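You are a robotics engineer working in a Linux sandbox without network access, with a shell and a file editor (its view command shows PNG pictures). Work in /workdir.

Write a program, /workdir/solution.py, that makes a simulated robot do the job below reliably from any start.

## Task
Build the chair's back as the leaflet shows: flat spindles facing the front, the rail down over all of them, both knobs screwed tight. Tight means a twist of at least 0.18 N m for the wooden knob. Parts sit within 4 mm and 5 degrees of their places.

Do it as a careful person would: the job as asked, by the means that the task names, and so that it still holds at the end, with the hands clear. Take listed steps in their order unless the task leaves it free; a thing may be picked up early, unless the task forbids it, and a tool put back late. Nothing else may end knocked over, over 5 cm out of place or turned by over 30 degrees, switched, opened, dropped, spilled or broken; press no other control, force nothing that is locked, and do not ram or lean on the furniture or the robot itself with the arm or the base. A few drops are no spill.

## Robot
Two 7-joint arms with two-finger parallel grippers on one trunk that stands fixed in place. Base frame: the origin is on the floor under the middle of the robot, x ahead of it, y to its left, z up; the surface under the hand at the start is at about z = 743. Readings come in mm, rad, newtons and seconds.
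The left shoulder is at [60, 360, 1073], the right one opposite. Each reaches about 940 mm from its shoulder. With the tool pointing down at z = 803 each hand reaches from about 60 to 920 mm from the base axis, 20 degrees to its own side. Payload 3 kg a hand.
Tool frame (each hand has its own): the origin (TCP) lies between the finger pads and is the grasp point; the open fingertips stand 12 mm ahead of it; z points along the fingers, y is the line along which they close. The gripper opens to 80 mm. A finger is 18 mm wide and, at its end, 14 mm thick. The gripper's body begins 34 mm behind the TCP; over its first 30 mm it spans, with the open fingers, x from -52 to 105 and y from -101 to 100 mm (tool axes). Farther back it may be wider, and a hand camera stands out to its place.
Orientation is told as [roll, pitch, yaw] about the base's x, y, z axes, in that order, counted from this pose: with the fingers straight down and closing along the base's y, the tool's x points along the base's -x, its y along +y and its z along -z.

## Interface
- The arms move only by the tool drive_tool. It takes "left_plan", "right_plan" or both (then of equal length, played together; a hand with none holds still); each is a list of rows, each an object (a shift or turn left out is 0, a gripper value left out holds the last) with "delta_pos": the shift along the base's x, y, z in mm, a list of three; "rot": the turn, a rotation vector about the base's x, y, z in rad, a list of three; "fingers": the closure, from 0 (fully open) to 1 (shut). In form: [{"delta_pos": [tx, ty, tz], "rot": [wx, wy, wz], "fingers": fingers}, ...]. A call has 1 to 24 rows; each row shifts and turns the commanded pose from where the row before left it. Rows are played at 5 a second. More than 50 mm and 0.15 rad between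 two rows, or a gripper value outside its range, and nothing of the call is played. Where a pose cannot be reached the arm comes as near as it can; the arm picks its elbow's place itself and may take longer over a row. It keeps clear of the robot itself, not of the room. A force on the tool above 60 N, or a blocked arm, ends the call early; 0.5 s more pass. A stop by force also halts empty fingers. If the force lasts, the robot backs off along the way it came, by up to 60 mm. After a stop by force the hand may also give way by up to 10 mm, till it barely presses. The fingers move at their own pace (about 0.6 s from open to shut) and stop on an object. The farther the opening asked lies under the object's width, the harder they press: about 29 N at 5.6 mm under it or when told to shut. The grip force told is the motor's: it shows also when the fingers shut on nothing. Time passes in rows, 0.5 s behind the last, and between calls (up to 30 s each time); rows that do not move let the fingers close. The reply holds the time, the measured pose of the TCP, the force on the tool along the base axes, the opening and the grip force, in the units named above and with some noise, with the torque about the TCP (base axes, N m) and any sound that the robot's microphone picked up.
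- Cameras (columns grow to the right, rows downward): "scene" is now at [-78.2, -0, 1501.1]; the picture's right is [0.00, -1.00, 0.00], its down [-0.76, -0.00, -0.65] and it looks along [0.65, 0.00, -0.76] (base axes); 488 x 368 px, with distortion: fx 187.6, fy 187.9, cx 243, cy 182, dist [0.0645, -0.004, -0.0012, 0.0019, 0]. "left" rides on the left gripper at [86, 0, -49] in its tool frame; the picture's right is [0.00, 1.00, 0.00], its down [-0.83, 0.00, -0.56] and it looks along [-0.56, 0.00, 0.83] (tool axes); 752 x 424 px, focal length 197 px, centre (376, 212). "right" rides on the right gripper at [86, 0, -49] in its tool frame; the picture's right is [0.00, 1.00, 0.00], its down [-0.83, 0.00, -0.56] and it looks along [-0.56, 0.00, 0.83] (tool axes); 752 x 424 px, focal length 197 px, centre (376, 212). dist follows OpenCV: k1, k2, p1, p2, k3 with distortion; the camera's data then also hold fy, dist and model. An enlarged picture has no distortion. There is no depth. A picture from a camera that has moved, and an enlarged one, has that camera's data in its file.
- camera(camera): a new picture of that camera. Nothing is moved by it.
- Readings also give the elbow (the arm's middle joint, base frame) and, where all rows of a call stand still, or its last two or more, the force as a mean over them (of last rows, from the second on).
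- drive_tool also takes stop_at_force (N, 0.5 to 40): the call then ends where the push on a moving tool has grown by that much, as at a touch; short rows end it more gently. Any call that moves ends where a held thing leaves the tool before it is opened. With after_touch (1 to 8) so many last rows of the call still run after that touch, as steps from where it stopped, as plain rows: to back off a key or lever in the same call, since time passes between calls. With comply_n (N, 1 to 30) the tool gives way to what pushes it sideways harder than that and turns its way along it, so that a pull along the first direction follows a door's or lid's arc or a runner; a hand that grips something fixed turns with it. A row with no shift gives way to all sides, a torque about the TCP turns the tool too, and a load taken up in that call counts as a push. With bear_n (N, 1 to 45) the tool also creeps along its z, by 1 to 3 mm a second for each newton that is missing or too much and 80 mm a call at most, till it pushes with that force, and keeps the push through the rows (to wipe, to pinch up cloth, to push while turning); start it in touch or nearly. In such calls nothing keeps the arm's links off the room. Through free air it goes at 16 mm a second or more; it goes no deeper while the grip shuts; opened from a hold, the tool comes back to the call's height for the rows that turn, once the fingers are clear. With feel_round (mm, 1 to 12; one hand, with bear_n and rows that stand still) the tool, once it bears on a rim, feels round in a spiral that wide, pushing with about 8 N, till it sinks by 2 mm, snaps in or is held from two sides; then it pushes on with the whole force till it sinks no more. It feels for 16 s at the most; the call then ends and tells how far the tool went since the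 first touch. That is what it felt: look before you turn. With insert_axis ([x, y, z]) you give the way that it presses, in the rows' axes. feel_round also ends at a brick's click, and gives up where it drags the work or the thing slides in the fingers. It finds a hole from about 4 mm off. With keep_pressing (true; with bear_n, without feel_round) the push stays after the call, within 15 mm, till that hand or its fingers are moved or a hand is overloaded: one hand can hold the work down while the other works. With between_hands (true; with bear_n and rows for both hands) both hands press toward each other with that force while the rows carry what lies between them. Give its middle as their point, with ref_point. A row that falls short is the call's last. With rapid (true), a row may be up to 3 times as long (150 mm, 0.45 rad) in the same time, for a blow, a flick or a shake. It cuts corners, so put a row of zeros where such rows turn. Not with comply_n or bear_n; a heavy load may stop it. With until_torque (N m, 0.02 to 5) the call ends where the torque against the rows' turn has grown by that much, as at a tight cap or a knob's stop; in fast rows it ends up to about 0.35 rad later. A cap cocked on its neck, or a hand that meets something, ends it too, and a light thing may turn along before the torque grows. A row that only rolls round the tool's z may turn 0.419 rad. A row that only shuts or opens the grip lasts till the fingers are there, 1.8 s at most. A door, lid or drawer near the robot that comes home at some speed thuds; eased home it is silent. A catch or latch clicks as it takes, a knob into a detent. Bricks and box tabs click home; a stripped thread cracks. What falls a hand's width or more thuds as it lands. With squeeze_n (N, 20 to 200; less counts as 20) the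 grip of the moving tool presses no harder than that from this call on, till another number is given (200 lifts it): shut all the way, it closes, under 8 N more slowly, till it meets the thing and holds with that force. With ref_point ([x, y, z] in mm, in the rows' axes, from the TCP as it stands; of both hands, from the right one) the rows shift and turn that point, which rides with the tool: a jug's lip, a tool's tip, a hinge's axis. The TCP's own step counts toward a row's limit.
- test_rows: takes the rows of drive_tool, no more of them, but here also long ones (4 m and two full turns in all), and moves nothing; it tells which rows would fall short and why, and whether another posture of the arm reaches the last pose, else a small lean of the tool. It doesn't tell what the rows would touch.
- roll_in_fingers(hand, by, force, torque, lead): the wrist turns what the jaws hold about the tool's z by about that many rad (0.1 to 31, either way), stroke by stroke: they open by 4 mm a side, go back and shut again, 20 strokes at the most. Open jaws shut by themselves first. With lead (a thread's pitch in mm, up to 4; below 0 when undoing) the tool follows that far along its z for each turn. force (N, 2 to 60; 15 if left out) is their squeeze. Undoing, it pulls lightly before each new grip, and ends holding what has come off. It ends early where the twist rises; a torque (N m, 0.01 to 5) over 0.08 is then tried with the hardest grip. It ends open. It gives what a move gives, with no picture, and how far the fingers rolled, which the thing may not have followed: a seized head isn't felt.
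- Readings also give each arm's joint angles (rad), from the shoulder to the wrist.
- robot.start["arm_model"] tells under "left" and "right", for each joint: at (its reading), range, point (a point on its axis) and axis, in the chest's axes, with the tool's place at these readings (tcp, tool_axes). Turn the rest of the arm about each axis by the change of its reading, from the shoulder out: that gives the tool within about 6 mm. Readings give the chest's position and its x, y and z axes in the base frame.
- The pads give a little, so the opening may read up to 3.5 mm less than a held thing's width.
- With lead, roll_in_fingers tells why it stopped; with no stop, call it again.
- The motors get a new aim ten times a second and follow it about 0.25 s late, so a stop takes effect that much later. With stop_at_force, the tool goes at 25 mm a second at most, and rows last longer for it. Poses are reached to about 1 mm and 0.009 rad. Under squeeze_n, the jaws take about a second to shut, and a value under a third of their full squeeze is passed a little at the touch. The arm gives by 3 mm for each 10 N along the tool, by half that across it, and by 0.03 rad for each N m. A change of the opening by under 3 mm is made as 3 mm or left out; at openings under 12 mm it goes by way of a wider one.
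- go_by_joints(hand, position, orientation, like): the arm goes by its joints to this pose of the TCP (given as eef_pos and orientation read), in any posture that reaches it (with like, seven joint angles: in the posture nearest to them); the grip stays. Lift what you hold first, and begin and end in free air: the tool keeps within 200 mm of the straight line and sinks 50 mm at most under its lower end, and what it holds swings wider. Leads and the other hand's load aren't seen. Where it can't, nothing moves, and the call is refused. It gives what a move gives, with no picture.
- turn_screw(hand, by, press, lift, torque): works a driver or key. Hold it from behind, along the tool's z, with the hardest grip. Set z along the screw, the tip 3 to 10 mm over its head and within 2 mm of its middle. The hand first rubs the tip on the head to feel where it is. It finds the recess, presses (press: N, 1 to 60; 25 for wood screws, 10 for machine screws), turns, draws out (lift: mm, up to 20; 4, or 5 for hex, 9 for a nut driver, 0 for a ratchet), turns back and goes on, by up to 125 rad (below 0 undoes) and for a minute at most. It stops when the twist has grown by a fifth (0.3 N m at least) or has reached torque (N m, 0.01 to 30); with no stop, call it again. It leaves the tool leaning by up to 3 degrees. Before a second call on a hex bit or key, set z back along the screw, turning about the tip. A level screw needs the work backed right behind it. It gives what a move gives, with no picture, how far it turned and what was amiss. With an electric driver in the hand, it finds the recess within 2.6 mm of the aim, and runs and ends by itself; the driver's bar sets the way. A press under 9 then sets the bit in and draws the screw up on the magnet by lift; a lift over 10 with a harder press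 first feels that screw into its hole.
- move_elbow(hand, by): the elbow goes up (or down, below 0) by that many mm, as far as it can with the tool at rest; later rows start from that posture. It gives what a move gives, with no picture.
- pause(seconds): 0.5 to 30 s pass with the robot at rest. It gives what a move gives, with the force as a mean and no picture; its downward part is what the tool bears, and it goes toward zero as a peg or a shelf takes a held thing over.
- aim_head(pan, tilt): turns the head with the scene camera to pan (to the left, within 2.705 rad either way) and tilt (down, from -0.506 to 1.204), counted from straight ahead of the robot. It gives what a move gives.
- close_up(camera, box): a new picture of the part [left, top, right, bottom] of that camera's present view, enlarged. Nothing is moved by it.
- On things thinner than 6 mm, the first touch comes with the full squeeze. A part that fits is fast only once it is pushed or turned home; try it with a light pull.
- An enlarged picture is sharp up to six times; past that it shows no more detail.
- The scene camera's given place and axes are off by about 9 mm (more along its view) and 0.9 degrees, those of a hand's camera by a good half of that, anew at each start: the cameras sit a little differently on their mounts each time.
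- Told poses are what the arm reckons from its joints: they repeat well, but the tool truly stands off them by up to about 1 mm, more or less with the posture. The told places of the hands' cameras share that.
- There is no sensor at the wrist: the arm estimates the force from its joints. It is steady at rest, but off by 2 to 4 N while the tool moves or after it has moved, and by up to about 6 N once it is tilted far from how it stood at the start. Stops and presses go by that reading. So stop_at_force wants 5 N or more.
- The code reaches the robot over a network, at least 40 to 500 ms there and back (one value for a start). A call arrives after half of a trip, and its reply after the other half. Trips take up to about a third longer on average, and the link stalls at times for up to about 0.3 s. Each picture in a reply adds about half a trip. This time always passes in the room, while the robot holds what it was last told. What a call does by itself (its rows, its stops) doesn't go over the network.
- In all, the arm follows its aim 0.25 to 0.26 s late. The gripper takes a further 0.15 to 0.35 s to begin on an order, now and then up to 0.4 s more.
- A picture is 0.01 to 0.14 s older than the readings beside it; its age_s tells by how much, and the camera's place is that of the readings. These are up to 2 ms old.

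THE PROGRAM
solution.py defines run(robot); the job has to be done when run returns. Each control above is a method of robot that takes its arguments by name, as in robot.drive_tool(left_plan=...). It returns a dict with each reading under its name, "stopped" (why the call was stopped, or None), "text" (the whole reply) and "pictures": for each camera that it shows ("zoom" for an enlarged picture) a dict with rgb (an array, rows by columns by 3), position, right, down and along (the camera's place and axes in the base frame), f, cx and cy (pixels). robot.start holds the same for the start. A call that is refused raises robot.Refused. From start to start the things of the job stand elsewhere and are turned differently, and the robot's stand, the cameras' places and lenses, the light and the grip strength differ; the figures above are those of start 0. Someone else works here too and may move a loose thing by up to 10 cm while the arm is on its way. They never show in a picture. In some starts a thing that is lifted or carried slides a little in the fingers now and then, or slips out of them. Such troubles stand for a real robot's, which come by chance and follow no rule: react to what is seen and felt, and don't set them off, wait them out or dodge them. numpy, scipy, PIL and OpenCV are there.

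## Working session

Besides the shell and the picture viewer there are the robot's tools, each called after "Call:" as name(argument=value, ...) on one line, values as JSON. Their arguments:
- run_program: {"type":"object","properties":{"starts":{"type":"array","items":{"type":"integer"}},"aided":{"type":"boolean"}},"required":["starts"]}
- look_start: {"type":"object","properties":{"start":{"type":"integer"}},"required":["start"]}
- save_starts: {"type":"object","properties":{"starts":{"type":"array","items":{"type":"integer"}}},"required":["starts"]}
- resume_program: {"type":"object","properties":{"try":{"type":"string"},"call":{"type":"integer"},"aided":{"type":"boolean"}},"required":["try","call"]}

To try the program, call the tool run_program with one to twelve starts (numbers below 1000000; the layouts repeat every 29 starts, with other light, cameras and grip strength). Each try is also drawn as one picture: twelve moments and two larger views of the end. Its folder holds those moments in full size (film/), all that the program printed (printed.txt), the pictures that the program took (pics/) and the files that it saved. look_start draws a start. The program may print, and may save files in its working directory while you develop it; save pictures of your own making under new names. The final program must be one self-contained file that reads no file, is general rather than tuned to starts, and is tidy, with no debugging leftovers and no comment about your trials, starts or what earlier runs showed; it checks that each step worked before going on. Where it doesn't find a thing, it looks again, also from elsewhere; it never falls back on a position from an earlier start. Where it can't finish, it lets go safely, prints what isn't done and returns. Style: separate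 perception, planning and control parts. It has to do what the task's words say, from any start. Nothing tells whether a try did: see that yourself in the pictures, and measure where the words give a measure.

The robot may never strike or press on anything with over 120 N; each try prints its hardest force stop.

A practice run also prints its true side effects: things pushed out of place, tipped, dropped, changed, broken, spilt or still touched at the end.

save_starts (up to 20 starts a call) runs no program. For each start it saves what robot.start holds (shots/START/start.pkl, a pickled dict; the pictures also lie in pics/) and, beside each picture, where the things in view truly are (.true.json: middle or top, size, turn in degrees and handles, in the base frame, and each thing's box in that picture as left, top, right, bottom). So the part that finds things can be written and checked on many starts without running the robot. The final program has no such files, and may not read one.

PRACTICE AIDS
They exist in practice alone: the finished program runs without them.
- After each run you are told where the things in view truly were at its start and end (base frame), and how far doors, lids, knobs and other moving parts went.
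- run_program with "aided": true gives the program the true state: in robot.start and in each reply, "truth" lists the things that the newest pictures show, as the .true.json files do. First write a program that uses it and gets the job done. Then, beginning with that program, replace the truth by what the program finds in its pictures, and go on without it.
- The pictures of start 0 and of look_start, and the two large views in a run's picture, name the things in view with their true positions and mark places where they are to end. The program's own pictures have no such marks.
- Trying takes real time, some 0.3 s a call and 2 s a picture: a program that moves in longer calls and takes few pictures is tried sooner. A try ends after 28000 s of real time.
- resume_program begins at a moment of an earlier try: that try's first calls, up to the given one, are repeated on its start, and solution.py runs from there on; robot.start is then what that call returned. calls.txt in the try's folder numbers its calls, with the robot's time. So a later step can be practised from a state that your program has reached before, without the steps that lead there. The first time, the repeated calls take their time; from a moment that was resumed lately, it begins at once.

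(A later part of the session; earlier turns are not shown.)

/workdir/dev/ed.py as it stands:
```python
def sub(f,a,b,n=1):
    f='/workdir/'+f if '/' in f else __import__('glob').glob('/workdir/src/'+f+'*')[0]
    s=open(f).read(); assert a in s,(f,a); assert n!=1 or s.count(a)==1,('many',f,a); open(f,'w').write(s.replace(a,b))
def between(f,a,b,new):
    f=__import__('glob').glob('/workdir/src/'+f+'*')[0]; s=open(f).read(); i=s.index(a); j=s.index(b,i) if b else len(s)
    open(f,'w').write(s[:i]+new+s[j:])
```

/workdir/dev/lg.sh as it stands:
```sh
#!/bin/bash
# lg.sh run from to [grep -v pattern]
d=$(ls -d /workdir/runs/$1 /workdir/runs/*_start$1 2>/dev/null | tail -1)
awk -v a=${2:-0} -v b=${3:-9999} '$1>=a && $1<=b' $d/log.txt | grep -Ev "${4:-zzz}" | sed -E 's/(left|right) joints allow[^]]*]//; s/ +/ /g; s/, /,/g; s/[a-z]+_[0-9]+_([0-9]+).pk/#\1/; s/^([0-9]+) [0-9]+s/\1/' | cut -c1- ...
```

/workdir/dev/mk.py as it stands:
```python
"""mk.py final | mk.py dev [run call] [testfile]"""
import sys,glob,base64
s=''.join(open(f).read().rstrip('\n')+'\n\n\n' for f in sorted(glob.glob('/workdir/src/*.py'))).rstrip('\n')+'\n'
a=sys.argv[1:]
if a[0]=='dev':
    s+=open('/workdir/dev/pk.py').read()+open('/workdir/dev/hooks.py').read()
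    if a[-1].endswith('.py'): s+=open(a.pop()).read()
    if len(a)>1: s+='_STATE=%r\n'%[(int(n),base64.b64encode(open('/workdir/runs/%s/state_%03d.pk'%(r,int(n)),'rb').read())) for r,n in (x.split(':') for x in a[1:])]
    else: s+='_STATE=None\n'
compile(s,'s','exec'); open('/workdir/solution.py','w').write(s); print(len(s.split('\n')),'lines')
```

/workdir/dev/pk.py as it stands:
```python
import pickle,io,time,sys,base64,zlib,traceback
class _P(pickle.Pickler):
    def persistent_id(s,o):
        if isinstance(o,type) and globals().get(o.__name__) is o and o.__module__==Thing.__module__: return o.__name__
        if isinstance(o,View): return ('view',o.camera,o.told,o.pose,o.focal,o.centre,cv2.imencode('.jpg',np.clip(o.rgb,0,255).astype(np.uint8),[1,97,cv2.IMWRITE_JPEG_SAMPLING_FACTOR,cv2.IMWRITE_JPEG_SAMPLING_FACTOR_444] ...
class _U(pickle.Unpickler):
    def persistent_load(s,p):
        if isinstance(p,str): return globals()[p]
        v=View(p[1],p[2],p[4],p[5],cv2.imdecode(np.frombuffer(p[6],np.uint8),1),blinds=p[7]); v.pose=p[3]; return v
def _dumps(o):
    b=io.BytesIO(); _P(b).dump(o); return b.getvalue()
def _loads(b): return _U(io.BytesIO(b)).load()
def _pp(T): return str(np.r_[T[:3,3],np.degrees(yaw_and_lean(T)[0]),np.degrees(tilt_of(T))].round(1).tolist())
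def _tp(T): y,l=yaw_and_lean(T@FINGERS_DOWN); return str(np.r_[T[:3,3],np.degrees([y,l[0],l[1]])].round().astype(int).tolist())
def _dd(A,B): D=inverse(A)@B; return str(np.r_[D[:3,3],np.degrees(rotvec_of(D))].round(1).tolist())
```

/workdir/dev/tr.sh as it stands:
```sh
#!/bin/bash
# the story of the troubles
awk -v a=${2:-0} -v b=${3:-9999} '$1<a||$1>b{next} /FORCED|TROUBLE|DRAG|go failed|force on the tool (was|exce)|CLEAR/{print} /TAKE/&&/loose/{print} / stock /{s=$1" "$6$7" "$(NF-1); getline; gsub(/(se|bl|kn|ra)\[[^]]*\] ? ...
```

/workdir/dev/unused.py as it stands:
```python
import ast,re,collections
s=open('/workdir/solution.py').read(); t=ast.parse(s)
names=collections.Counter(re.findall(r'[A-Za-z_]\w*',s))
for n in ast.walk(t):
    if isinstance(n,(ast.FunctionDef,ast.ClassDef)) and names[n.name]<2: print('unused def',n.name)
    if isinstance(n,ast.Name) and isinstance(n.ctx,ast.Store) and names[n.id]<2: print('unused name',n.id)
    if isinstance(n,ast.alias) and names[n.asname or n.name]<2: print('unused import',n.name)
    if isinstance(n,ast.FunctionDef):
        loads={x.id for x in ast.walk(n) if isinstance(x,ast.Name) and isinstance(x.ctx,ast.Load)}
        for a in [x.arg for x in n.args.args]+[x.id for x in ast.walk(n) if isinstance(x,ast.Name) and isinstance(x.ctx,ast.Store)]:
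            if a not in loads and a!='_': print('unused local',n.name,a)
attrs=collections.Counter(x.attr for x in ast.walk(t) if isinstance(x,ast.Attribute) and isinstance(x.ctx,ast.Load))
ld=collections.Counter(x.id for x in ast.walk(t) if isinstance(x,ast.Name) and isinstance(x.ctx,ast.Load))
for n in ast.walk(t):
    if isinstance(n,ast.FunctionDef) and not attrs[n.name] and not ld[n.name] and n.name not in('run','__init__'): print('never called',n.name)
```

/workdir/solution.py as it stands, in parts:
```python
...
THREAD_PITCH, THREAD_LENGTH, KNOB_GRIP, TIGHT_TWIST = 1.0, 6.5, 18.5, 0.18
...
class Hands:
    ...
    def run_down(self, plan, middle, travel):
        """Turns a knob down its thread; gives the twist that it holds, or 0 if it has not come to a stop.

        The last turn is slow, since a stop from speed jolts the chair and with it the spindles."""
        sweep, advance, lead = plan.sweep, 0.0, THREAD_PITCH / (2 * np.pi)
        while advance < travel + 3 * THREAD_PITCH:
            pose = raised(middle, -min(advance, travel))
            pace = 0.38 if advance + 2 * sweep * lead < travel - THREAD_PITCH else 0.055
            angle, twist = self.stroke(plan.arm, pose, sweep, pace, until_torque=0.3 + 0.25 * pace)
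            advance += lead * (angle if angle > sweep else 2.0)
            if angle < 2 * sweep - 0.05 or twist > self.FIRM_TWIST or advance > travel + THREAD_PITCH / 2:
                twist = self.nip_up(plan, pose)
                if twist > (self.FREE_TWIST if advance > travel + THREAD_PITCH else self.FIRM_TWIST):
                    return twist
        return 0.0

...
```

Call:
run_program(starts=[580,584,586,588,590,591,593,594,596,597,598,600])

```text
start 580: the program ran to its end; ended at 767 s after 454 calls; force stops 0; side effects: none; picture: runs/043_start580/film.png
truly, at the start (base frame, mm): chair seat middle [500.0, -1.0, 860.0], turned 5.0 degrees; round spindle middle [462.0, -317.0, 847.0], turned -77.0 degrees; flat spindle middle [649.0, -274.0, 847.0], turned -101.0 degrees; round spindle middle [509.0, -306.0, 847.0], turned -77.0 degrees; flat spindle middle [696.0, -264.0, 847.0], turned -77.0 degrees; round spindle middle [555.0, -296.0, 847.0], turned -77.0 degrees; flat spindle middle [743.0, -253.0, 847.0], turned -53.0 degrees; round spindle middle [602.0, -285.0, 847.0], turned -77.0 degrees; top rail middle [503.0, 271.0, 761.0], turned 2.0 degrees; wooden knob middle [389.0, 404.0, 757.0], turned 12.0 degrees; wooden knob middle [613.0, 407.0, 757.0], turned -67.0 degrees; spindle block middle [602.0, -285.0, 760.0], turned 13.0 degrees; leaflet middle [844.0, 435.0, 876.0], turned -90.0 degrees
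truly, at the end (base frame, mm): chair seat middle [500.0, -1.0, 860.0], turned 5.0 degrees; round spindle middle [621.0, 137.0, 847.0], turned -25.0 degrees; flat spindle middle [488.0, 148.0, 847.0], turned 5.0 degrees; round spindle middle [358.0, 115.0, 847.0], turned -71.0 degrees; flat spindle middle [401.0, 131.0, 847.0], turned 5.0 degrees; round spindle middle [444.0, 142.0, 847.0], turned -85.0 degrees; flat spindle middle [576.0, 146.0, 847.0], turned 5.0 degrees; round spindle middle [532.0, 150.0, 847.0], turned -85.0 degrees; top rail middle [490.0, 121.0, 946.0], turned 5.0 degrees; wooden knob middle [314.0, 92.0, 978.0], turned -29.0 degrees; wooden knob middle [669.0, 123.0, 978.0], turned -99.0 degrees
Looking again: the knob is not where it was.
A knob is down on the rail and holds a twist of about 0.39 N m.
A knob is down on the rail and holds a twist of about 0.41 N m.
The chair's back is built.

start 584: the program ran to its end; ended at 1072 s after 570 calls; force stops 0; side effects: none; picture: runs/043_start584/film.png
truly, at the start (base frame, mm): chair seat middle [467.0, -48.0, 854.0], turned -94.0 degrees; round spindle middle [317.0, -307.0, 841.0], turned -99.0 degrees; flat spindle middle [506.0, -336.0, 841.0], turned -123.0 degrees; round spindle middle [364.0, -314.0, 841.0], turned -99.0 degrees; flat spindle middle [554.0, -343.0, 841.0], turned -99.0 degrees; round spindle middle [412.0, -321.0, 841.0], turned -99.0 degrees; flat spindle middle [695.0, -346.0, 743.0], turned -5.0 degrees; round spindle middle [459.0, -328.0, 841.0], turned -99.0 degrees; top rail middle [567.0, 248.0, 755.0], turned -8.0 degrees; wooden knob middle [360.0, 364.0, 751.0], turned 165.0 degrees; wooden knob middle [595.0, 371.0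, 751.0], turned -106.0 degrees; spindle block middle [459.0, -328.0, 754.0], turned -9.0 degrees; leaflet middle [898.0, 328.0, 870.0], turned -96.0 degrees
truly, at the end (base frame, mm): chair seat middle [467.0, -47.0, 854.0], turned -94.0 degrees; round spindle middle [602.0, 76.0, 841.0], turned -79.0 degrees; flat spindle middle [616.0, -57.0, 841.0], turned -94.0 degrees; round spindle middle [617.0, -13.0, 841.0], turned -80.0 degrees; flat spindle middle [601.0, -144.0, 841.0], turned -93.0 degrees; round spindle middle [611.0, -100.0, 841.0], turned -94.0 degrees; flat spindle middle [612.0, 32.0, 841.0], turned -93.0 degrees; round spindle middle [585.0, -187.0, 841.0], turned -94.0 degrees; top rail middle [589.0, -55.0, 940.0], turned -94.0 degrees; wooden knob middle [564.0, -232.0, 972.0], turned -33.0 degrees; wooden knob middle [587.0, 124.0, 972.0], turned -145.0 degrees
Looking again: the flat spindle has slipped out of the right hand.
Looking again: the flat spindle has slipped out of the right hand.
Looking again: the flat spindle has slipped out of the right hand.
A knob is down on the rail and holds a twist of about 0.59 N m.
A knob is down on the rail and holds a twist of about 0.41 N m.
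The chair's back is built.

start 586: the program ran to its end; ended at 735 s after 460 calls; force stops 0; side effects: none; picture: runs/043_start586/film.png
truly, at the start (base frame, mm): chair seat middle [573.0, 116.0, 865.0], turned -176.0 degrees; round spindle middle [357.0, -203.0, 853.0], turned -96.0 degrees; flat spindle middle [548.0, -223.0, 853.0], turned -120.0 degrees; round spindle middle [405.0, -208.0, 853.0], turned -96.0 degrees; flat spindle middle [596.0, -228.0, 853.0], turned -96.0 degrees; round spindle middle [453.0, -213.0, 853.0], turned -96.0 degrees; flat spindle middle [762.0, -190.0, 754.0], turned 27.0 degrees; round spindle middle [500.0, -218.0, 853.0], turned -96.0 degrees; top rail middle [469.0, 370.0, 766.0], turned 10.0 degrees; wooden knob middle [383.0, 459.0, 762.0], turned 6.0 degrees; wooden knob middle [481.0, 485.0, 762.0], turned -84.0 degrees; spindle block middle [500.0, -218.0, 766.0], turned -6.0 degrees
truly, at the end (base frame, mm): chair seat middle [572.0, 117.0, 865.0], turned -176.0 degrees; round spindle middle [713.0, 0.0, 853.0], turned -100.0 degrees; flat spindle middle [494.0, -29.0, 853.0], turned 3.0 degrees; round spindle middle [450.0, -20.0, 853.0], turned -130.0 degrees; flat spindle middle [583.0, -33.0, 853.0], turned -176.0 degrees; round spindle middle [627.0, -27.0, 853.0], turned -101.0 degrees; flat spindle middle [670.0, -16.0, 853.0], turned -175.0 degrees; round spindle middle [539.0, -34.0, 853.0], turned -116.0 degrees; top rail middle [581.0, -6.0, 951.0], turned -176.0 degrees; wooden knob middle [757.0, 21.0, 983.0], turned -13.0 degrees; wooden knob middle [402.0, -5.0, 983.0], turned -135.0 degrees
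A knob is down on the rail and holds a twist of about 0.39 N m.
A knob is down on the rail and holds a twist of about 0.46 N m.
The chair's back is built.

start 588: the program ran to its end; ended at 878 s after 486 calls; force stops 0; side effects: none; picture: runs/043_start588/film.png
truly, at the start (base frame, mm): chair seat middle [537.0, -32.0, 858.0], turned -85.0 degrees; round spindle middle [408.0, -369.0, 846.0], turned -84.0 degrees; flat spindle middle [599.0, -350.0, 846.0], turned -108.0 degrees; round spindle middle [456.0, -364.0, 846.0], turned -84.0 degrees; flat spindle middle [647.0, -345.0, 846.0], turned -84.0 degrees; round spindle middle [504.0, -359.0, 846.0], turned -84.0 degrees; flat spindle middle [817.0, -295.0, 747.0], turned -155.0 degrees; round spindle middle [552.0, -355.0, 846.0], turned -84.0 degrees; top rail middle [512.0, 242.0, 759.0], turned 4.0 degrees; wooden knob middle [392.0, 346.0, 755.0], turned -81.0 degrees; wooden knob middle [521.0, 358.0, 755.0], turned -52.0 degrees; spindle block middle [552.0, -355.0, 759.0], turned 6.0 degrees
truly, at the end (base frame, mm): chair seat middle [537.0, -32.0, 858.0], turned -85.0 degrees; round spindle middle [653.0, 110.0, 846.0], turned -130.0 degrees; flat spindle middle [687.0, -20.0, 846.0], turned -85.0 degrees; round spindle middle [681.0, 24.0, 846.0], turned -70.0 degrees; flat spindle middle [684.0, -108.0, 846.0], turned -86.0 degrees; round spindle middle [688.0, -64.0, 846.0], turned -71.0 degrees; flat spindle middle [670.0, 67.0, 846.0], turned 95.0 degrees; round spindle middle [675.0, -153.0, 846.0], turned -55.0 degrees; top rail middle [660.0, -22.0, 944.0], turned -85.0 degrees; wooden knob middle [661.0, -201.0, 976.0], turned -108.0 degrees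; wooden knob middle [631.0, 154.0, 976.0], turned -79.0 degrees
Looking again: the round spindle has slipped out of the right hand.
A knob is down on the rail and holds a twist of about 0.39 N m.
A knob is down on the rail and holds a twist of about 0.35 N m.
The chair's back is built.

start 590: the program ran to its end; ended at 1015 s after 526 calls; force stops 0; side effects: none; picture: runs/043_start590/film.png
truly, at the start (base frame, mm): chair seat middle [606.0, 68.0, 866.0], turned 178.0 degrees; round spindle middle [388.0, -210.0, 854.0], turned -91.0 degrees; flat spindle middle [580.0, -214.0, 854.0], turned -115.0 degrees; round spindle middle [436.0, -211.0, 854.0], turned -91.0 degrees; flat spindle middle [628.0, -216.0, 854.0], turned -91.0 degrees; round spindle middle [484.0, -212.0, 854.0], turned -91.0 degrees; flat spindle middle [769.0, -276.0, 755.0], turned -6.0 degrees; round spindle middle [532.0, -213.0, 854.0], turned -91.0 degrees; top rail middle [622.0, 336.0, 767.0], turned -6.0 degrees; wooden knob middle [510.0, 453.0, 763.0], turned 150.0 degrees; wooden knob middle [630.0, 470.0, 763.0], turned -89.0 degrees; spindle block middle [532.0, -213.0, 767.0], turned -1.0 degrees
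truly, at the end (base frame, mm): chair seat middle [605.0, 68.0, 866.0], turned 178.0 degrees; round spindle middle [732.0, -65.0, 854.0], turned -32.0 degrees; flat spindle middle [511.0, -69.0, 854.0], turned 179.0 degrees; round spindle middle [468.0, -54.0, 854.0], turned -122.0 degrees; flat spindle middle [687.0, -76.0, 854.0], turned 178.0 degrees; round spindle middle [643.0, -81.0, 854.0], turned -107.0 degrees; flat spindle middle [599.0, -82.0, 854.0], turned 177.0 degrees; round spindle middle [555.0, -78.0, 854.0], turned -107.0 degrees; top rail middle [600.0, -55.0, 952.0], turned 178.0 degrees; wooden knob middle [423.0, -34.0, 984.0], turned 101.0 degrees; wooden knob middle [778.0, -48.0, 984.0], turned -108.0 degrees
A knob is down on the rail and holds a twist of about 0.65 N m.
Looking again: the knob is not where it was.
A knob is down on the rail and holds a twist of about 0.45 N m.
The chair's back is built.

start 591: the program ran to its end; ended at 675 s after 436 calls; force stops 0; side effects: none; picture: runs/043_start591/film.png
truly, at the start (base frame, mm): chair seat middle [484.0, -149.0, 855.0], turned -98.0 degrees; round spindle middle [340.0, -452.0, 843.0], turned -93.0 degrees; flat spindle middle [532.0, -463.0, 843.0], turned -117.0 degrees; round spindle middle [388.0, -455.0, 843.0], turned -93.0 degrees; flat spindle middle [580.0, -466.0, 843.0], turned -93.0 degrees; round spindle middle [436.0, -457.0, 843.0], turned -93.0 degrees; flat spindle middle [758.0, -418.0, 745.0], turned 41.0 degrees; round spindle middle [484.0, -460.0, 843.0], turned -93.0 degrees; top rail middle [532.0, 137.0, 757.0], turned -3.0 degrees; wooden knob middle [427.0, 243.0, 753.0], turned 29.0 degrees; wooden knob middle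 [625.0, 250.0, 753.0], turned -63.0 degrees; spindle block middle [484.0, -460.0, 756.0], turned -3.0 degrees
truly, at the end (base frame, mm): chair seat middle [484.0, -147.0, 855.0], turned -98.0 degrees; round spindle middle [629.0, -34.0, 843.0], turned -113.0 degrees; flat spindle middle [633.0, -168.0, 843.0], turned -98.0 degrees; round spindle middle [636.0, -124.0, 843.0], turned -83.0 degrees; flat spindle middle [611.0, -254.0, 843.0], turned -98.0 degrees; round spindle middle [624.0, -211.0, 843.0], turned -83.0 degrees; flat spindle middle [635.0, -79.0, 843.0], turned 82.0 degrees; round spindle middle [592.0, -295.0, 843.0], turned -83.0 degrees; top rail middle [606.0, -164.0, 942.0], turned -98.0 degrees; wooden knob middle [567.0, -338.0, 974.0], turned -44.0 degrees; wooden knob middle [617.0, 14.0, 974.0], turned -100.0 degrees
A knob is down on the rail and holds a twist of about 0.48 N m.
A knob is down on the rail and holds a twist of about 0.61 N m.
The chair's back is built.

start 593: the program ran to its end; ended at 944 s after 508 calls; force stops 0; side effects: none; picture: runs/043_start593/film.png
truly, at the start (base frame, mm): chair seat middle [485.0, -6.0, 847.0], turned -87.0 degrees; round spindle middle [361.0, -295.0, 835.0], turned -84.0 degrees; flat spindle middle [552.0, -275.0, 835.0], turned -108.0 degrees; round spindle middle [408.0, -290.0, 835.0], turned -84.0 degrees; flat spindle middle [599.0, -270.0, 835.0], turned -84.0 degrees; round spindle middle [456.0, -285.0, 835.0], turned -84.0 degrees; flat spindle middle [752.0, -314.0, 737.0], turned 150.0 degrees; round spindle middle [504.0, -280.0, 835.0], turned -84.0 degrees; top rail middle [480.0, 296.0, 749.0], turned 7.0 degrees; wooden knob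 middle [347.0, 367.0, 745.0], turned -101.0 degrees; wooden knob middle [541.0, 387.0, 745.0], turned -104.0 degrees; spindle block middle [504.0, -280.0, 748.0], turned 6.0 degrees; leaflet middle [799.0, 439.0, 863.0], turned -86.0 degrees
truly, at the end (base frame, mm): chair seat middle [485.0, -7.0, 847.0], turned -87.0 degrees; round spindle middle [605.0, 132.0, 835.0], turned -73.0 degrees; flat spindle middle [620.0, 89.0, 835.0], turned -86.0 degrees; round spindle middle [630.0, 45.0, 835.0], turned -72.0 degrees; flat spindle middle [630.0, -87.0, 835.0], turned -87.0 degrees; round spindle middle [635.0, -42.0, 835.0], turned -54.0 degrees; flat spindle middle [635.0, 2.0, 835.0], turned -86.0 degrees; round spindle middle [619.0, -131.0, 835.0], turned -87.0 degrees; top rail middle [608.0, 0.0, 934.0], turned -87.0 degrees; wooden knob middle [603.0, -178.0, 966.0], turned -141.0 degrees; wooden knob middle [584.0, 177.0, 966.0], turned -131.0 degrees
Looking again: the round spindle has slipped out of the right hand.
A knob is down on the rail and holds a twist of about 0.41 N m.
A knob is down on the rail and holds a twist of about 0.39 N m.
The chair's back is built.

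start 594: the program ran to its end; ended at 911 s after 507 calls; force stops 0; side effects: none; picture: runs/043_start594/film.png
truly, at the start (base frame, mm): chair seat middle [477.0, -70.0, 863.0], turned -84.0 degrees; round spindle middle [378.0, -391.0, 851.0], turned -76.0 degrees; flat spindle middle [564.0, -344.0, 851.0], turned -100.0 degrees; round spindle middle [425.0, -379.0, 851.0], turned -76.0 degrees; flat spindle middle [611.0, -333.0, 851.0], turned -76.0 degrees; round spindle middle [471.0, -368.0, 851.0], turned -76.0 degrees; flat spindle middle [753.0, -296.0, 752.0], turned -148.0 degrees; round spindle middle [518.0, -356.0, 851.0], turned -76.0 degrees; top rail middle [473.0, 221.0, 764.0], turned 6.0 degrees; wooden knob middle [420.0, 294.0, 760.0], turned -60.0 degrees; wooden knob middle [550.0, 321.0, 760.0], turned -98.0 degrees; spindle block middle [518.0, -356.0, 764.0], turned 14.0 degrees; leaflet middle [802.0, 349.0, 879.0], turned -83.0 degrees
truly, at the end (base frame, mm): chair seat middle [477.0, -71.0, 863.0], turned -84.0 degrees; round spindle middle [591.0, 74.0, 851.0], turned -114.0 degrees; flat spindle middle [626.0, -55.0, 851.0], turned -84.0 degrees; round spindle middle [619.0, -12.0, 851.0], turned -70.0 degrees; flat spindle middle [625.0, -144.0, 851.0], turned -83.0 degrees; round spindle middle [628.0, -99.0, 851.0], turned -69.0 degrees; flat spindle middle [608.0, 31.0, 851.0], turned 96.0 degrees; round spindle middle [617.0, -189.0, 851.0], turned -69.0 degrees; top rail middle [599.0, -58.0, 949.0], turned -84.0 degrees; wooden knob middle [604.0, -237.0, 981.0], turned -94.0 degrees; wooden knob middle [568.0, 117.0, 981.0], turned -125.0 degrees
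A knob is down on the rail and holds a twist of about 0.40 N m.
A knob is down on the rail and holds a twist of about 0.34 N m.
The chair's back is built.

start 596: the program ran to its end; ended at 938 s after 558 calls; force stops 0; side effects: none; picture: runs/043_start596/film.png
truly, at the start (base frame, mm): chair seat middle [659.0, -115.0, 853.0], turned 8.0 degrees; round spindle middle [373.0, -403.0, 841.0], turned -86.0 degrees; flat spindle middle [565.0, -389.0, 841.0], turned -110.0 degrees; round spindle middle [421.0, -399.0, 841.0], turned -86.0 degrees; flat spindle middle [613.0, -386.0, 841.0], turned -86.0 degrees; round spindle middle [469.0, -396.0, 841.0], turned -86.0 degrees; flat spindle middle [661.0, -383.0, 841.0], turned -62.0 degrees; round spindle middle [517.0, -393.0, 841.0], turned -86.0 degrees; top rail middle [534.0, 209.0, 755.0], turned -3.0 degrees; wooden knob middle [486.0, 306.0, 751.0], turned -105.0 degrees; wooden knob middle [598.0, 341.0, 751.0], turned -75.0 degrees; spindle block middle [517.0, -393.0, 754.0], turned 4.0 degrees
truly, at the end (base frame, mm): chair seat middle [661.0, -117.0, 853.0], turned 8.0 degrees; round spindle middle [774.0, 28.0, 841.0], turned -169.0 degrees; flat spindle middle [729.0, 34.0, 841.0], turned -171.0 degrees; round spindle middle [684.0, 36.0, 841.0], turned -79.0 degrees; flat spindle middle [554.0, 10.0, 841.0], turned 8.0 degrees; round spindle middle [597.0, 23.0, 841.0], turned -82.0 degrees; flat spindle middle [640.0, 32.0, 841.0], turned 9.0 degrees; round spindle middle [512.0, -9.0, 841.0], turned -81.0 degrees; top rail middle [644.0, 5.0, 940.0], turned 8.0 degrees; wooden knob middle [822.0, 15.0, 972.0], turned 138.0 degrees; wooden knob middle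 [469.0, -33.0, 972.0], turned -116.0 degrees
Looking again: the knob is not where it was.
A knob is down on the rail and holds a twist of about 0.38 N m.
A knob is down on the rail and holds a twist of about 0.41 N m.
The chair's back is built.

start 597: the program ran to its end; ended at 880 s after 505 calls; force stops 0; side effects: none; picture: runs/043_start597/film.png
truly, at the start (base frame, mm): chair seat middle [542.0, -56.0, 851.0], turned -88.0 degrees; round spindle middle [412.0, -363.0, 839.0], turned -106.0 degrees; flat spindle middle [597.0, -415.0, 839.0], turned -130.0 degrees; round spindle middle [458.0, -376.0, 839.0], turned -106.0 degrees; flat spindle middle [643.0, -428.0, 839.0], turned -106.0 degrees; round spindle middle [504.0, -389.0, 839.0], turned -106.0 degrees; flat spindle middle [804.0, -338.0, 741.0], turned -2.0 degrees; round spindle middle [550.0, -402.0, 839.0], turned -106.0 degrees; top rail middle [537.0, 235.0, 753.0], turned -1.0 degrees; wooden knob middle [417.0, 322.0, 749.0], turned -168.0 degrees; wooden knob middle [642.0, 355.0, 749.0], turned -61.0 degrees; spindle block middle [550.0, -402.0, 752.0], turned -16.0 degrees; leaflet middle [878.0, 297.0, 867.0], turned -88.0 degrees
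truly, at the end (base frame, mm): chair seat middle [541.0, -56.0, 851.0], turned -88.0 degrees; round spindle middle [664.0, 80.0, 839.0], turned -148.0 degrees; flat spindle middle [691.0, -51.0, 839.0], turned 92.0 degrees; round spindle middle [687.0, -7.0, 839.0], turned -88.0 degrees; flat spindle middle [684.0, -139.0, 839.0], turned -88.0 degrees; round spindle middle [690.0, -95.0, 839.0], turned -88.0 degrees; flat spindle middle [678.0, 37.0, 839.0], turned 92.0 degrees; round spindle middle [673.0, -183.0, 839.0], turned -102.0 degrees; top rail middle [664.0, -52.0, 938.0], turned -88.0 degrees; wooden knob middle [656.0, -230.0, 970.0], turned 164.0 degrees; wooden knob middle [644.0, 126.0, 970.0], turned -104.0 degrees
Looking again: the flat spindle has slipped out of the right hand.
A knob is down on the rail and holds a twist of about 0.33 N m.
A knob is down on the rail and holds a twist of about 0.40 N m.
The chair's back is built.

start 598: the program ran to its end; ended at 859 s after 485 calls; force stops 0; side effects: none; picture: runs/043_start598/film.png
truly, at the start (base frame, mm): chair seat middle [459.0, -136.0, 863.0], turned -87.0 degrees; round spindle middle [327.0, -461.0, 851.0], turned -77.0 degrees; flat spindle middle [514.0, -418.0, 851.0], turned -101.0 degrees; round spindle middle [373.0, -450.0, 851.0], turned -77.0 degrees; flat spindle middle [561.0, -407.0, 851.0], turned -77.0 degrees; round spindle middle [420.0, -439.0, 851.0], turned -77.0 degrees; flat spindle middle [808.0, -289.0, 753.0], turned -177.0 degrees; round spindle middle [467.0, -429.0, 851.0], turned -77.0 degrees; top rail middle [502.0, 170.0, 765.0], turned 8.0 degrees; wooden knob middle [431.0, 286.0, 761.0], turned 103.0 degrees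; wooden knob middle [566.0, 299.0, 761.0], turned -125.0 degrees; spindle block middle [467.0, -429.0, 764.0], turned 13.0 degrees; leaflet middle [834.0, 231.0, 879.0], turned -86.0 degrees
truly, at the end (base frame, mm): chair seat middle [459.0, -136.0, 863.0], turned -87.0 degrees; round spindle middle [579.0, 3.0, 851.0], turned -87.0 degrees; flat spindle middle [609.0, -127.0, 851.0], turned -86.0 degrees; round spindle middle [604.0, -84.0, 851.0], turned -57.0 degrees; flat spindle middle [604.0, -216.0, 851.0], turned -86.0 degrees; round spindle middle [609.0, -171.0, 851.0], turned -72.0 degrees; flat spindle middle [594.0, -40.0, 851.0], turned 94.0 degrees; round spindle middle [594.0, -260.0, 851.0], turned -72.0 degrees; top rail middle [582.0, -129.0, 950.0], turned -87.0 degrees; wooden knob middle [578.0, -307.0, 982.0], turned 62.0 degrees; wooden knob middle [558.0, 48.0, 982.0], turned -158.0 degrees
Looking again: the left hand has missed the knob.
A knob is down on the rail and holds a twist of about 0.41 N m.
A knob is down on the rail and holds a twist of about 0.32 N m.
The chair's back is built.

start 600: the program ran to its end; ended at 775 s after 478 calls; force stops 0; side effects: none; picture: runs/043_start600/film.png
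truly, at the start (base frame, mm): chair seat middle [482.0, -108.0, 855.0], turned -5.0 degrees; round spindle middle [311.0, -422.0, 843.0], turned -90.0 degrees; flat spindle middle [503.0, -421.0, 843.0], turned -114.0 degrees; round spindle middle [359.0, -422.0, 843.0], turned -90.0 degrees; flat spindle middle [551.0, -421.0, 843.0], turned -90.0 degrees; round spindle middle [407.0, -422.0, 843.0], turned -90.0 degrees; flat spindle middle [599.0, -421.0, 843.0], turned -66.0 degrees; round spindle middle [455.0, -422.0, 843.0], turned -90.0 degrees; top rail middle [475.0, 211.0, 757.0], turned -2.0 degrees; wooden knob middle [383.0, 302.0, 753.0], turned -71.0 degrees; wooden knob middle [594.0, 304.0, 753.0], turned -110.0 degrees; spindle block middle [455.0, -422.0, 756.0], turned 0.0 degrees
truly, at the end (base frame, mm): chair seat middle [482.0, -107.0, 855.0], turned -6.0 degrees; round spindle middle [541.0, 35.0, 843.0], turned -95.0 degrees; flat spindle middle [497.0, 42.0, 843.0], turned -6.0 degrees; round spindle middle [453.0, 44.0, 843.0], turned -67.0 degrees; flat spindle middle [409.0, 41.0, 843.0], turned -6.0 degrees; round spindle middle [364.0, 32.0, 843.0], turned -84.0 degrees; flat spindle middle [584.0, 23.0, 843.0], turned -8.0 degrees; round spindle middle [626.0, 7.0, 843.0], turned -21.0 degrees; top rail middle [495.0, 15.0, 942.0], turned -6.0 degrees; wooden knob middle [316.0, 19.0, 974.0], turned -114.0 degrees; wooden knob middle [670.0, -16.0, 974.0], turned -152.0 degrees
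A knob is down on the rail and holds a twist of about 0.32 N m.
A knob is down on the rail and holds a twist of about 0.40 N m.
The chair's back is built.
```

```bash
cd /workdir && diff -r src src_043 && echo "src unchanged"; for s in 580 584 588 590 593 596 597 598; do echo "== $s"; dev/tr.sh 043_start$s | grep -Ev "TAKE .* rail|go failed" | cut -c1-100; done; echo; for r in runs/043_*; do echo -n "${r#*start}:"; awk '/ skew /{printf " %s",$4} /heard/{h++} END{printf " heard%d; ",h}' $r/log.txt; done
```

```text
src unchanged
== 580
216 TAKE left knob loose [616,408,761,-45,0,0] at 18 w 30.0
222 ! the knob is not where it was
245 TAKE left knob loose [659,346,761,-45,0,0] at 18 w 30.0
344 TAKE left knob loose [391,406,761,-45,0,16] at 19 w 30.0
== 584
44 []sel #2 fl[702.9,-251.2,743.9,-5.6,90.0]
62 TAKE right flat loose [698,-299,751,-96,0,18] at 48 w 11.6
70 ! the flat has slipped out of the right hand
93 []sel #9 fl[803.0,-257.7,743.7,-22.0,90.0]
93 TAKE right flat loose [785,-302,751,68,0,9] at 48 w 11.6
126 []sel #11 fl[813.9,-196.5,743.0,62.6,85.2]
126 TAKE right flat loose [805,-214,750,63,0,0] at 20 w 11.6
159 []sel #13 fl[799.5,-196.9,742.8,68.1,85.2]
159 TAKE right flat loose [792,-215,751,68,0,9] at 21 w 11.6
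345 TAKE left knob loose [594,372,757,-60,0,0] at 18 w 30.0
450 TAKE left knob loose [359,365,756,0,0,16] at 19 w 30.0
== 588
44 []sel #2 fl[858.1,-380.2,748.3,-154.3,90.0]
44 TAKE right flat loose [837,-337,754,116,0,0] at 48 w 11.6
120 ! the round has slipped out of the right hand
269 TAKE left knob loose [521,358,761,-45,0,0] at 18 w 30.0
368 TAKE right knob loose [392,346,761,90,0,-16] at 19 w 30.0
== 590
44 []sel #2 fl[780.0,-183.2,756.2,-6.1,90.0]
44 TAKE right flat loose [772,-261,764,-96,0,18] at 78 w 19.5
233 TAKE left knob loose [511,453,768,-60,0,0] at 18 w 30.0
339 TAKE left knob loose [631,470,768,-75,0,32] at 18 w 30.0
345 ! the knob is not where it was
368 TAKE left knob loose [552,522,768,-30,0,-16] at 18 w 30.0
== 593
44 []sel #2 fl[706.7,-396.7,737.7,150.4,90.0]
44 TAKE right flat loose [717,-379,746,60,0,-18] at 20 w 11.6
133 ! the round has slipped out of the right hand
266 TAKE left knob loose [543,387,749,-45,0,0] at 18 w 30.0
389 TAKE right knob loose [348,367,749,105,0,-16] at 19 w 30.0
== 596
209 TAKE left knob loose [486,306,755,-60,0,0] at 18 w 30.0
215 ! the knob is not where it was
237 TAKE left knob loose [598,341,756,-60,0,0] at 18 w 30.0
338 TAKE left knob loose [501,373,755,-75,0,32] at 19 w 30.0
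== 597
44 []sel #2 fl[808.1,-243.8,740.5,-1.9,90.0]
44 TAKE right flat loose [806,-307,748,-92,0,18] at 63 w 14.8
105 ! the flat has slipped out of the right hand
128 []sel #16 fl[622.4,-102.6,774.6,179.1,90.0]
128 TAKE right flat loose [623,-55,781,89,0,0] at 48 w 11.6
289 TAKE left knob loose [642,356,753,-45,0,0] at 18 w 30.0
394 TAKE right knob loose [417,321,753,90,0,0] at 18 w 30.0
== 598
45 ['flat','flat',#2 fl[815.1,-381.4,753.7,-176.2,90.0]
54 []sel #3 fl[814.8,-381.5,753.9,-176.3,90.0]
54 TAKE right flat loose [812,-334,760,94,0,0] at 48 w 11.6
243 TAKE left knob loose [566,299,766,-60,0,0] at 18 w 30.0
254 ! the left hand has missed the knob
277 TAKE left knob loose [638,283,766,-45,0,0] at 18 w 30.0
376 TAKE right knob loose [431,286,766,90,0,0] at 18 w 30.0

580: 2.2 1.8 2.6 heard0; 584: 0.2 -0.5 0.2 heard2; 586: -0.6 0.1 -0.6 heard0; 588: -0.2 -0.1 -0.8 heard0; 590: 0.1 -1.2 1.0 heard0; 591: -0.6 0.1 0.0 heard0; 593: 0.9 -0.0 -0.0 heard0; 594: -0.6 0.0 0.8 heard0; 596: -1.1 1.3 0.8 heard0; 597: -0.3 -0.5 -0.9 heard0; 598: -0.2 0.0 2.1 heard0; 600: 0.8 0.8 -1.1 heard0; 
```

```bash
cd /workdir && n=$(grep -m1 "has missed" runs/043_start598/log.txt | cut -d' ' -f1); dev/lg.sh 043_start598 $((n-10)) $((n+35)) 'follow|block| J ' | cut -c1-150; grep -h "heard" runs/043_*/log.txt | sed -E 's/ +/ /g' | cut -c1-150
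```

```text
249 locate knob True 0.95/165 [-0.2,0.5,0.1,0.0,0.0,0.0] #47
251 . stop l[565,301,766,-60,0,0] z765.7 o51.0 F[2,0,1] T-0.13 
252 . l[565,301,766,-60,0,0] z765.8 o0.0 F[1,2,0] T-0.14 
253 . l[565,301,766,-60,0,0] z765.8 o51.0 F[1,2,0] T-0.16 
254 TROUBLE the left hand has missed the knob
277 locate knob True 0.92/1135 [-0.1,-0.1,0.1,0.0,0.0,0.0] OV
277 locate knob False 0.03/1112 [0.0,0.0,0.0,0.0,0.0,0.0] OV
277 stock None missing [] sel knl raf0 flf1 bll rof0 rof2 rof4 rof6 flf3 flf5 knl #48 6cpu
277 se[609.4,-126.9,782.6,-86.5,0.0] kn[431.5,286.3,748.0,0.0,0.0] bl[468.2,-428.7,781.6,12.8,0.0] kn[637.9,283.3,747.8,0.0,0.0]
277 TAKE left knob loose None None [638,283,766,-45,0,0] at 18 w 30.0
283 locate knob True 0.95/168 [-0.6,0.3,0.1,0.0,0.0,0.0] #49
285 . stop l[637,284,766,-45,0,0] z765.9 o51.0 F[3,-1,1] T0.05 
286 . l[637,284,766,-45,0,0] z765.8 o29.2 F[3,-1,1] T0.06 
287 PUT left knob fitted 0 [558,48,994,-57,0,0] 993.6
70 129s . r[681,-277,918,-79,0,13] z918.0 o0.0 F[-1,-2,-1] T-0.13 heard: thud stopped in row 7 (right hand): the held thing left the tool; the command
104 194s . r[752,-276,929,48,0,14] z929.2 o0.0 F[2,0,-1] T-0.07 heard: thud stopped in row 7 (right hand): the held thing left the tool; the commanded
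```

```bash
cd /workdir && cat > /tmp/e.py <<'EOF'
import sys; sys.path.insert(0,'/workdir/dev')
from ed import *
sub('e2','if twist > (self.FREE_TWIST if advance','if twist > (TIGHT_TWIST if advance')
sub('e2','gives the twist that it holds, or 0 if it has not come to a stop.','gives the twist that it holds, or 0 if it has not come tight.')
EOF
python3 /tmp/e.py; python3 dev/mk.py final; awk 'length>120' solution.py; python3 dev/unused.py; rm -rf src_044; cp -r src src_044; sed -n 1,30p solution.py; echo ...; grep -nE "open\(|pickle|truth|_log|TODO|debug|layout|trial|earlier|import " solution.py; grep -nE "#" solution.py | grep -v "=====" | cut -c1-150; grep -n "print(" solution.py
```

```text
2560 lines
unused def run
"""Builds the back of a chair: three flat and four round spindles, the top rail and two knobs.

The file has five parts: geometry and the shapes of the things, perception, planning,
control, and the job itself. Lengths are in mm, angles in rad, poses are 4 x 4 matrices.
"""
import heapq
import itertools
from contextlib import suppress
from copy import copy, deepcopy
from dataclasses import dataclass, field, replace
from functools import cached_property, partial

import cv2
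import numpy as np
from numpy.linalg import inv as inverse
from scipy import ndimage
from scipy.optimize import least_squares
from scipy.spatial.transform import Rotation

# ======================================================================================
# Geometry
# ======================================================================================

EX, EY, EZ = np.eye(3)
HANDS = ("left", "right")
SIDE = {"left": 1.0, "right": -1.0}
OTHER = {"left": "right", "right": "left"}


def unit(v):
...
6:import heapq
7:import itertools
8:from contextlib import suppress
9:from copy import copy, deepcopy
10:from dataclasses import dataclass, field, replace
11:from functools import cached_property, partial
13:import cv2
14:import numpy as np
15:from numpy.linalg import inv as inverse
16:from scipy import ndimage
17:from scipy.optimize import least_squares
18:from scipy.spatial.transform import Rotation
21:# Geometry
114:# The shapes of the things
117:PARTS = {"flat": 3, "round": 4, "rail": 1, "knob": 2}  # how many of each, in the leaflet's order
126:TABLE_HEIGHT = 743.0  # nominal; the true height follows from the seat once it is seen
286:# The ways in which each kind can rest on a level top, as the direction in its own frame that points up.
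358:# Perception
1124:# Planning
1135:               (255, 0, 62), (310, 0, 62)]  # balls: how far from the wrist, how far to the side, and the radius
1945:# Control
2096:    FREE_TWIST, FIRM_TWIST = 0.07, 1.7 * TIGHT_TWIST  # what a loose knob reads at most, and a surely tight one at least
2381:# The job
700:    def footprint(self, thing, size):
742:        body = chart.footprint(Thing(kind, resting(kind, up, np.zeros(3), yaw)), size)
2354:        print(f"A knob is down on the rail and holds a twist of about {twist:.2f} N m.")
2524:                print(f"Looking again: {trouble}.")
2551:        print("The chair's back is built." if self.finished else f"Not done: {undone}.")
```

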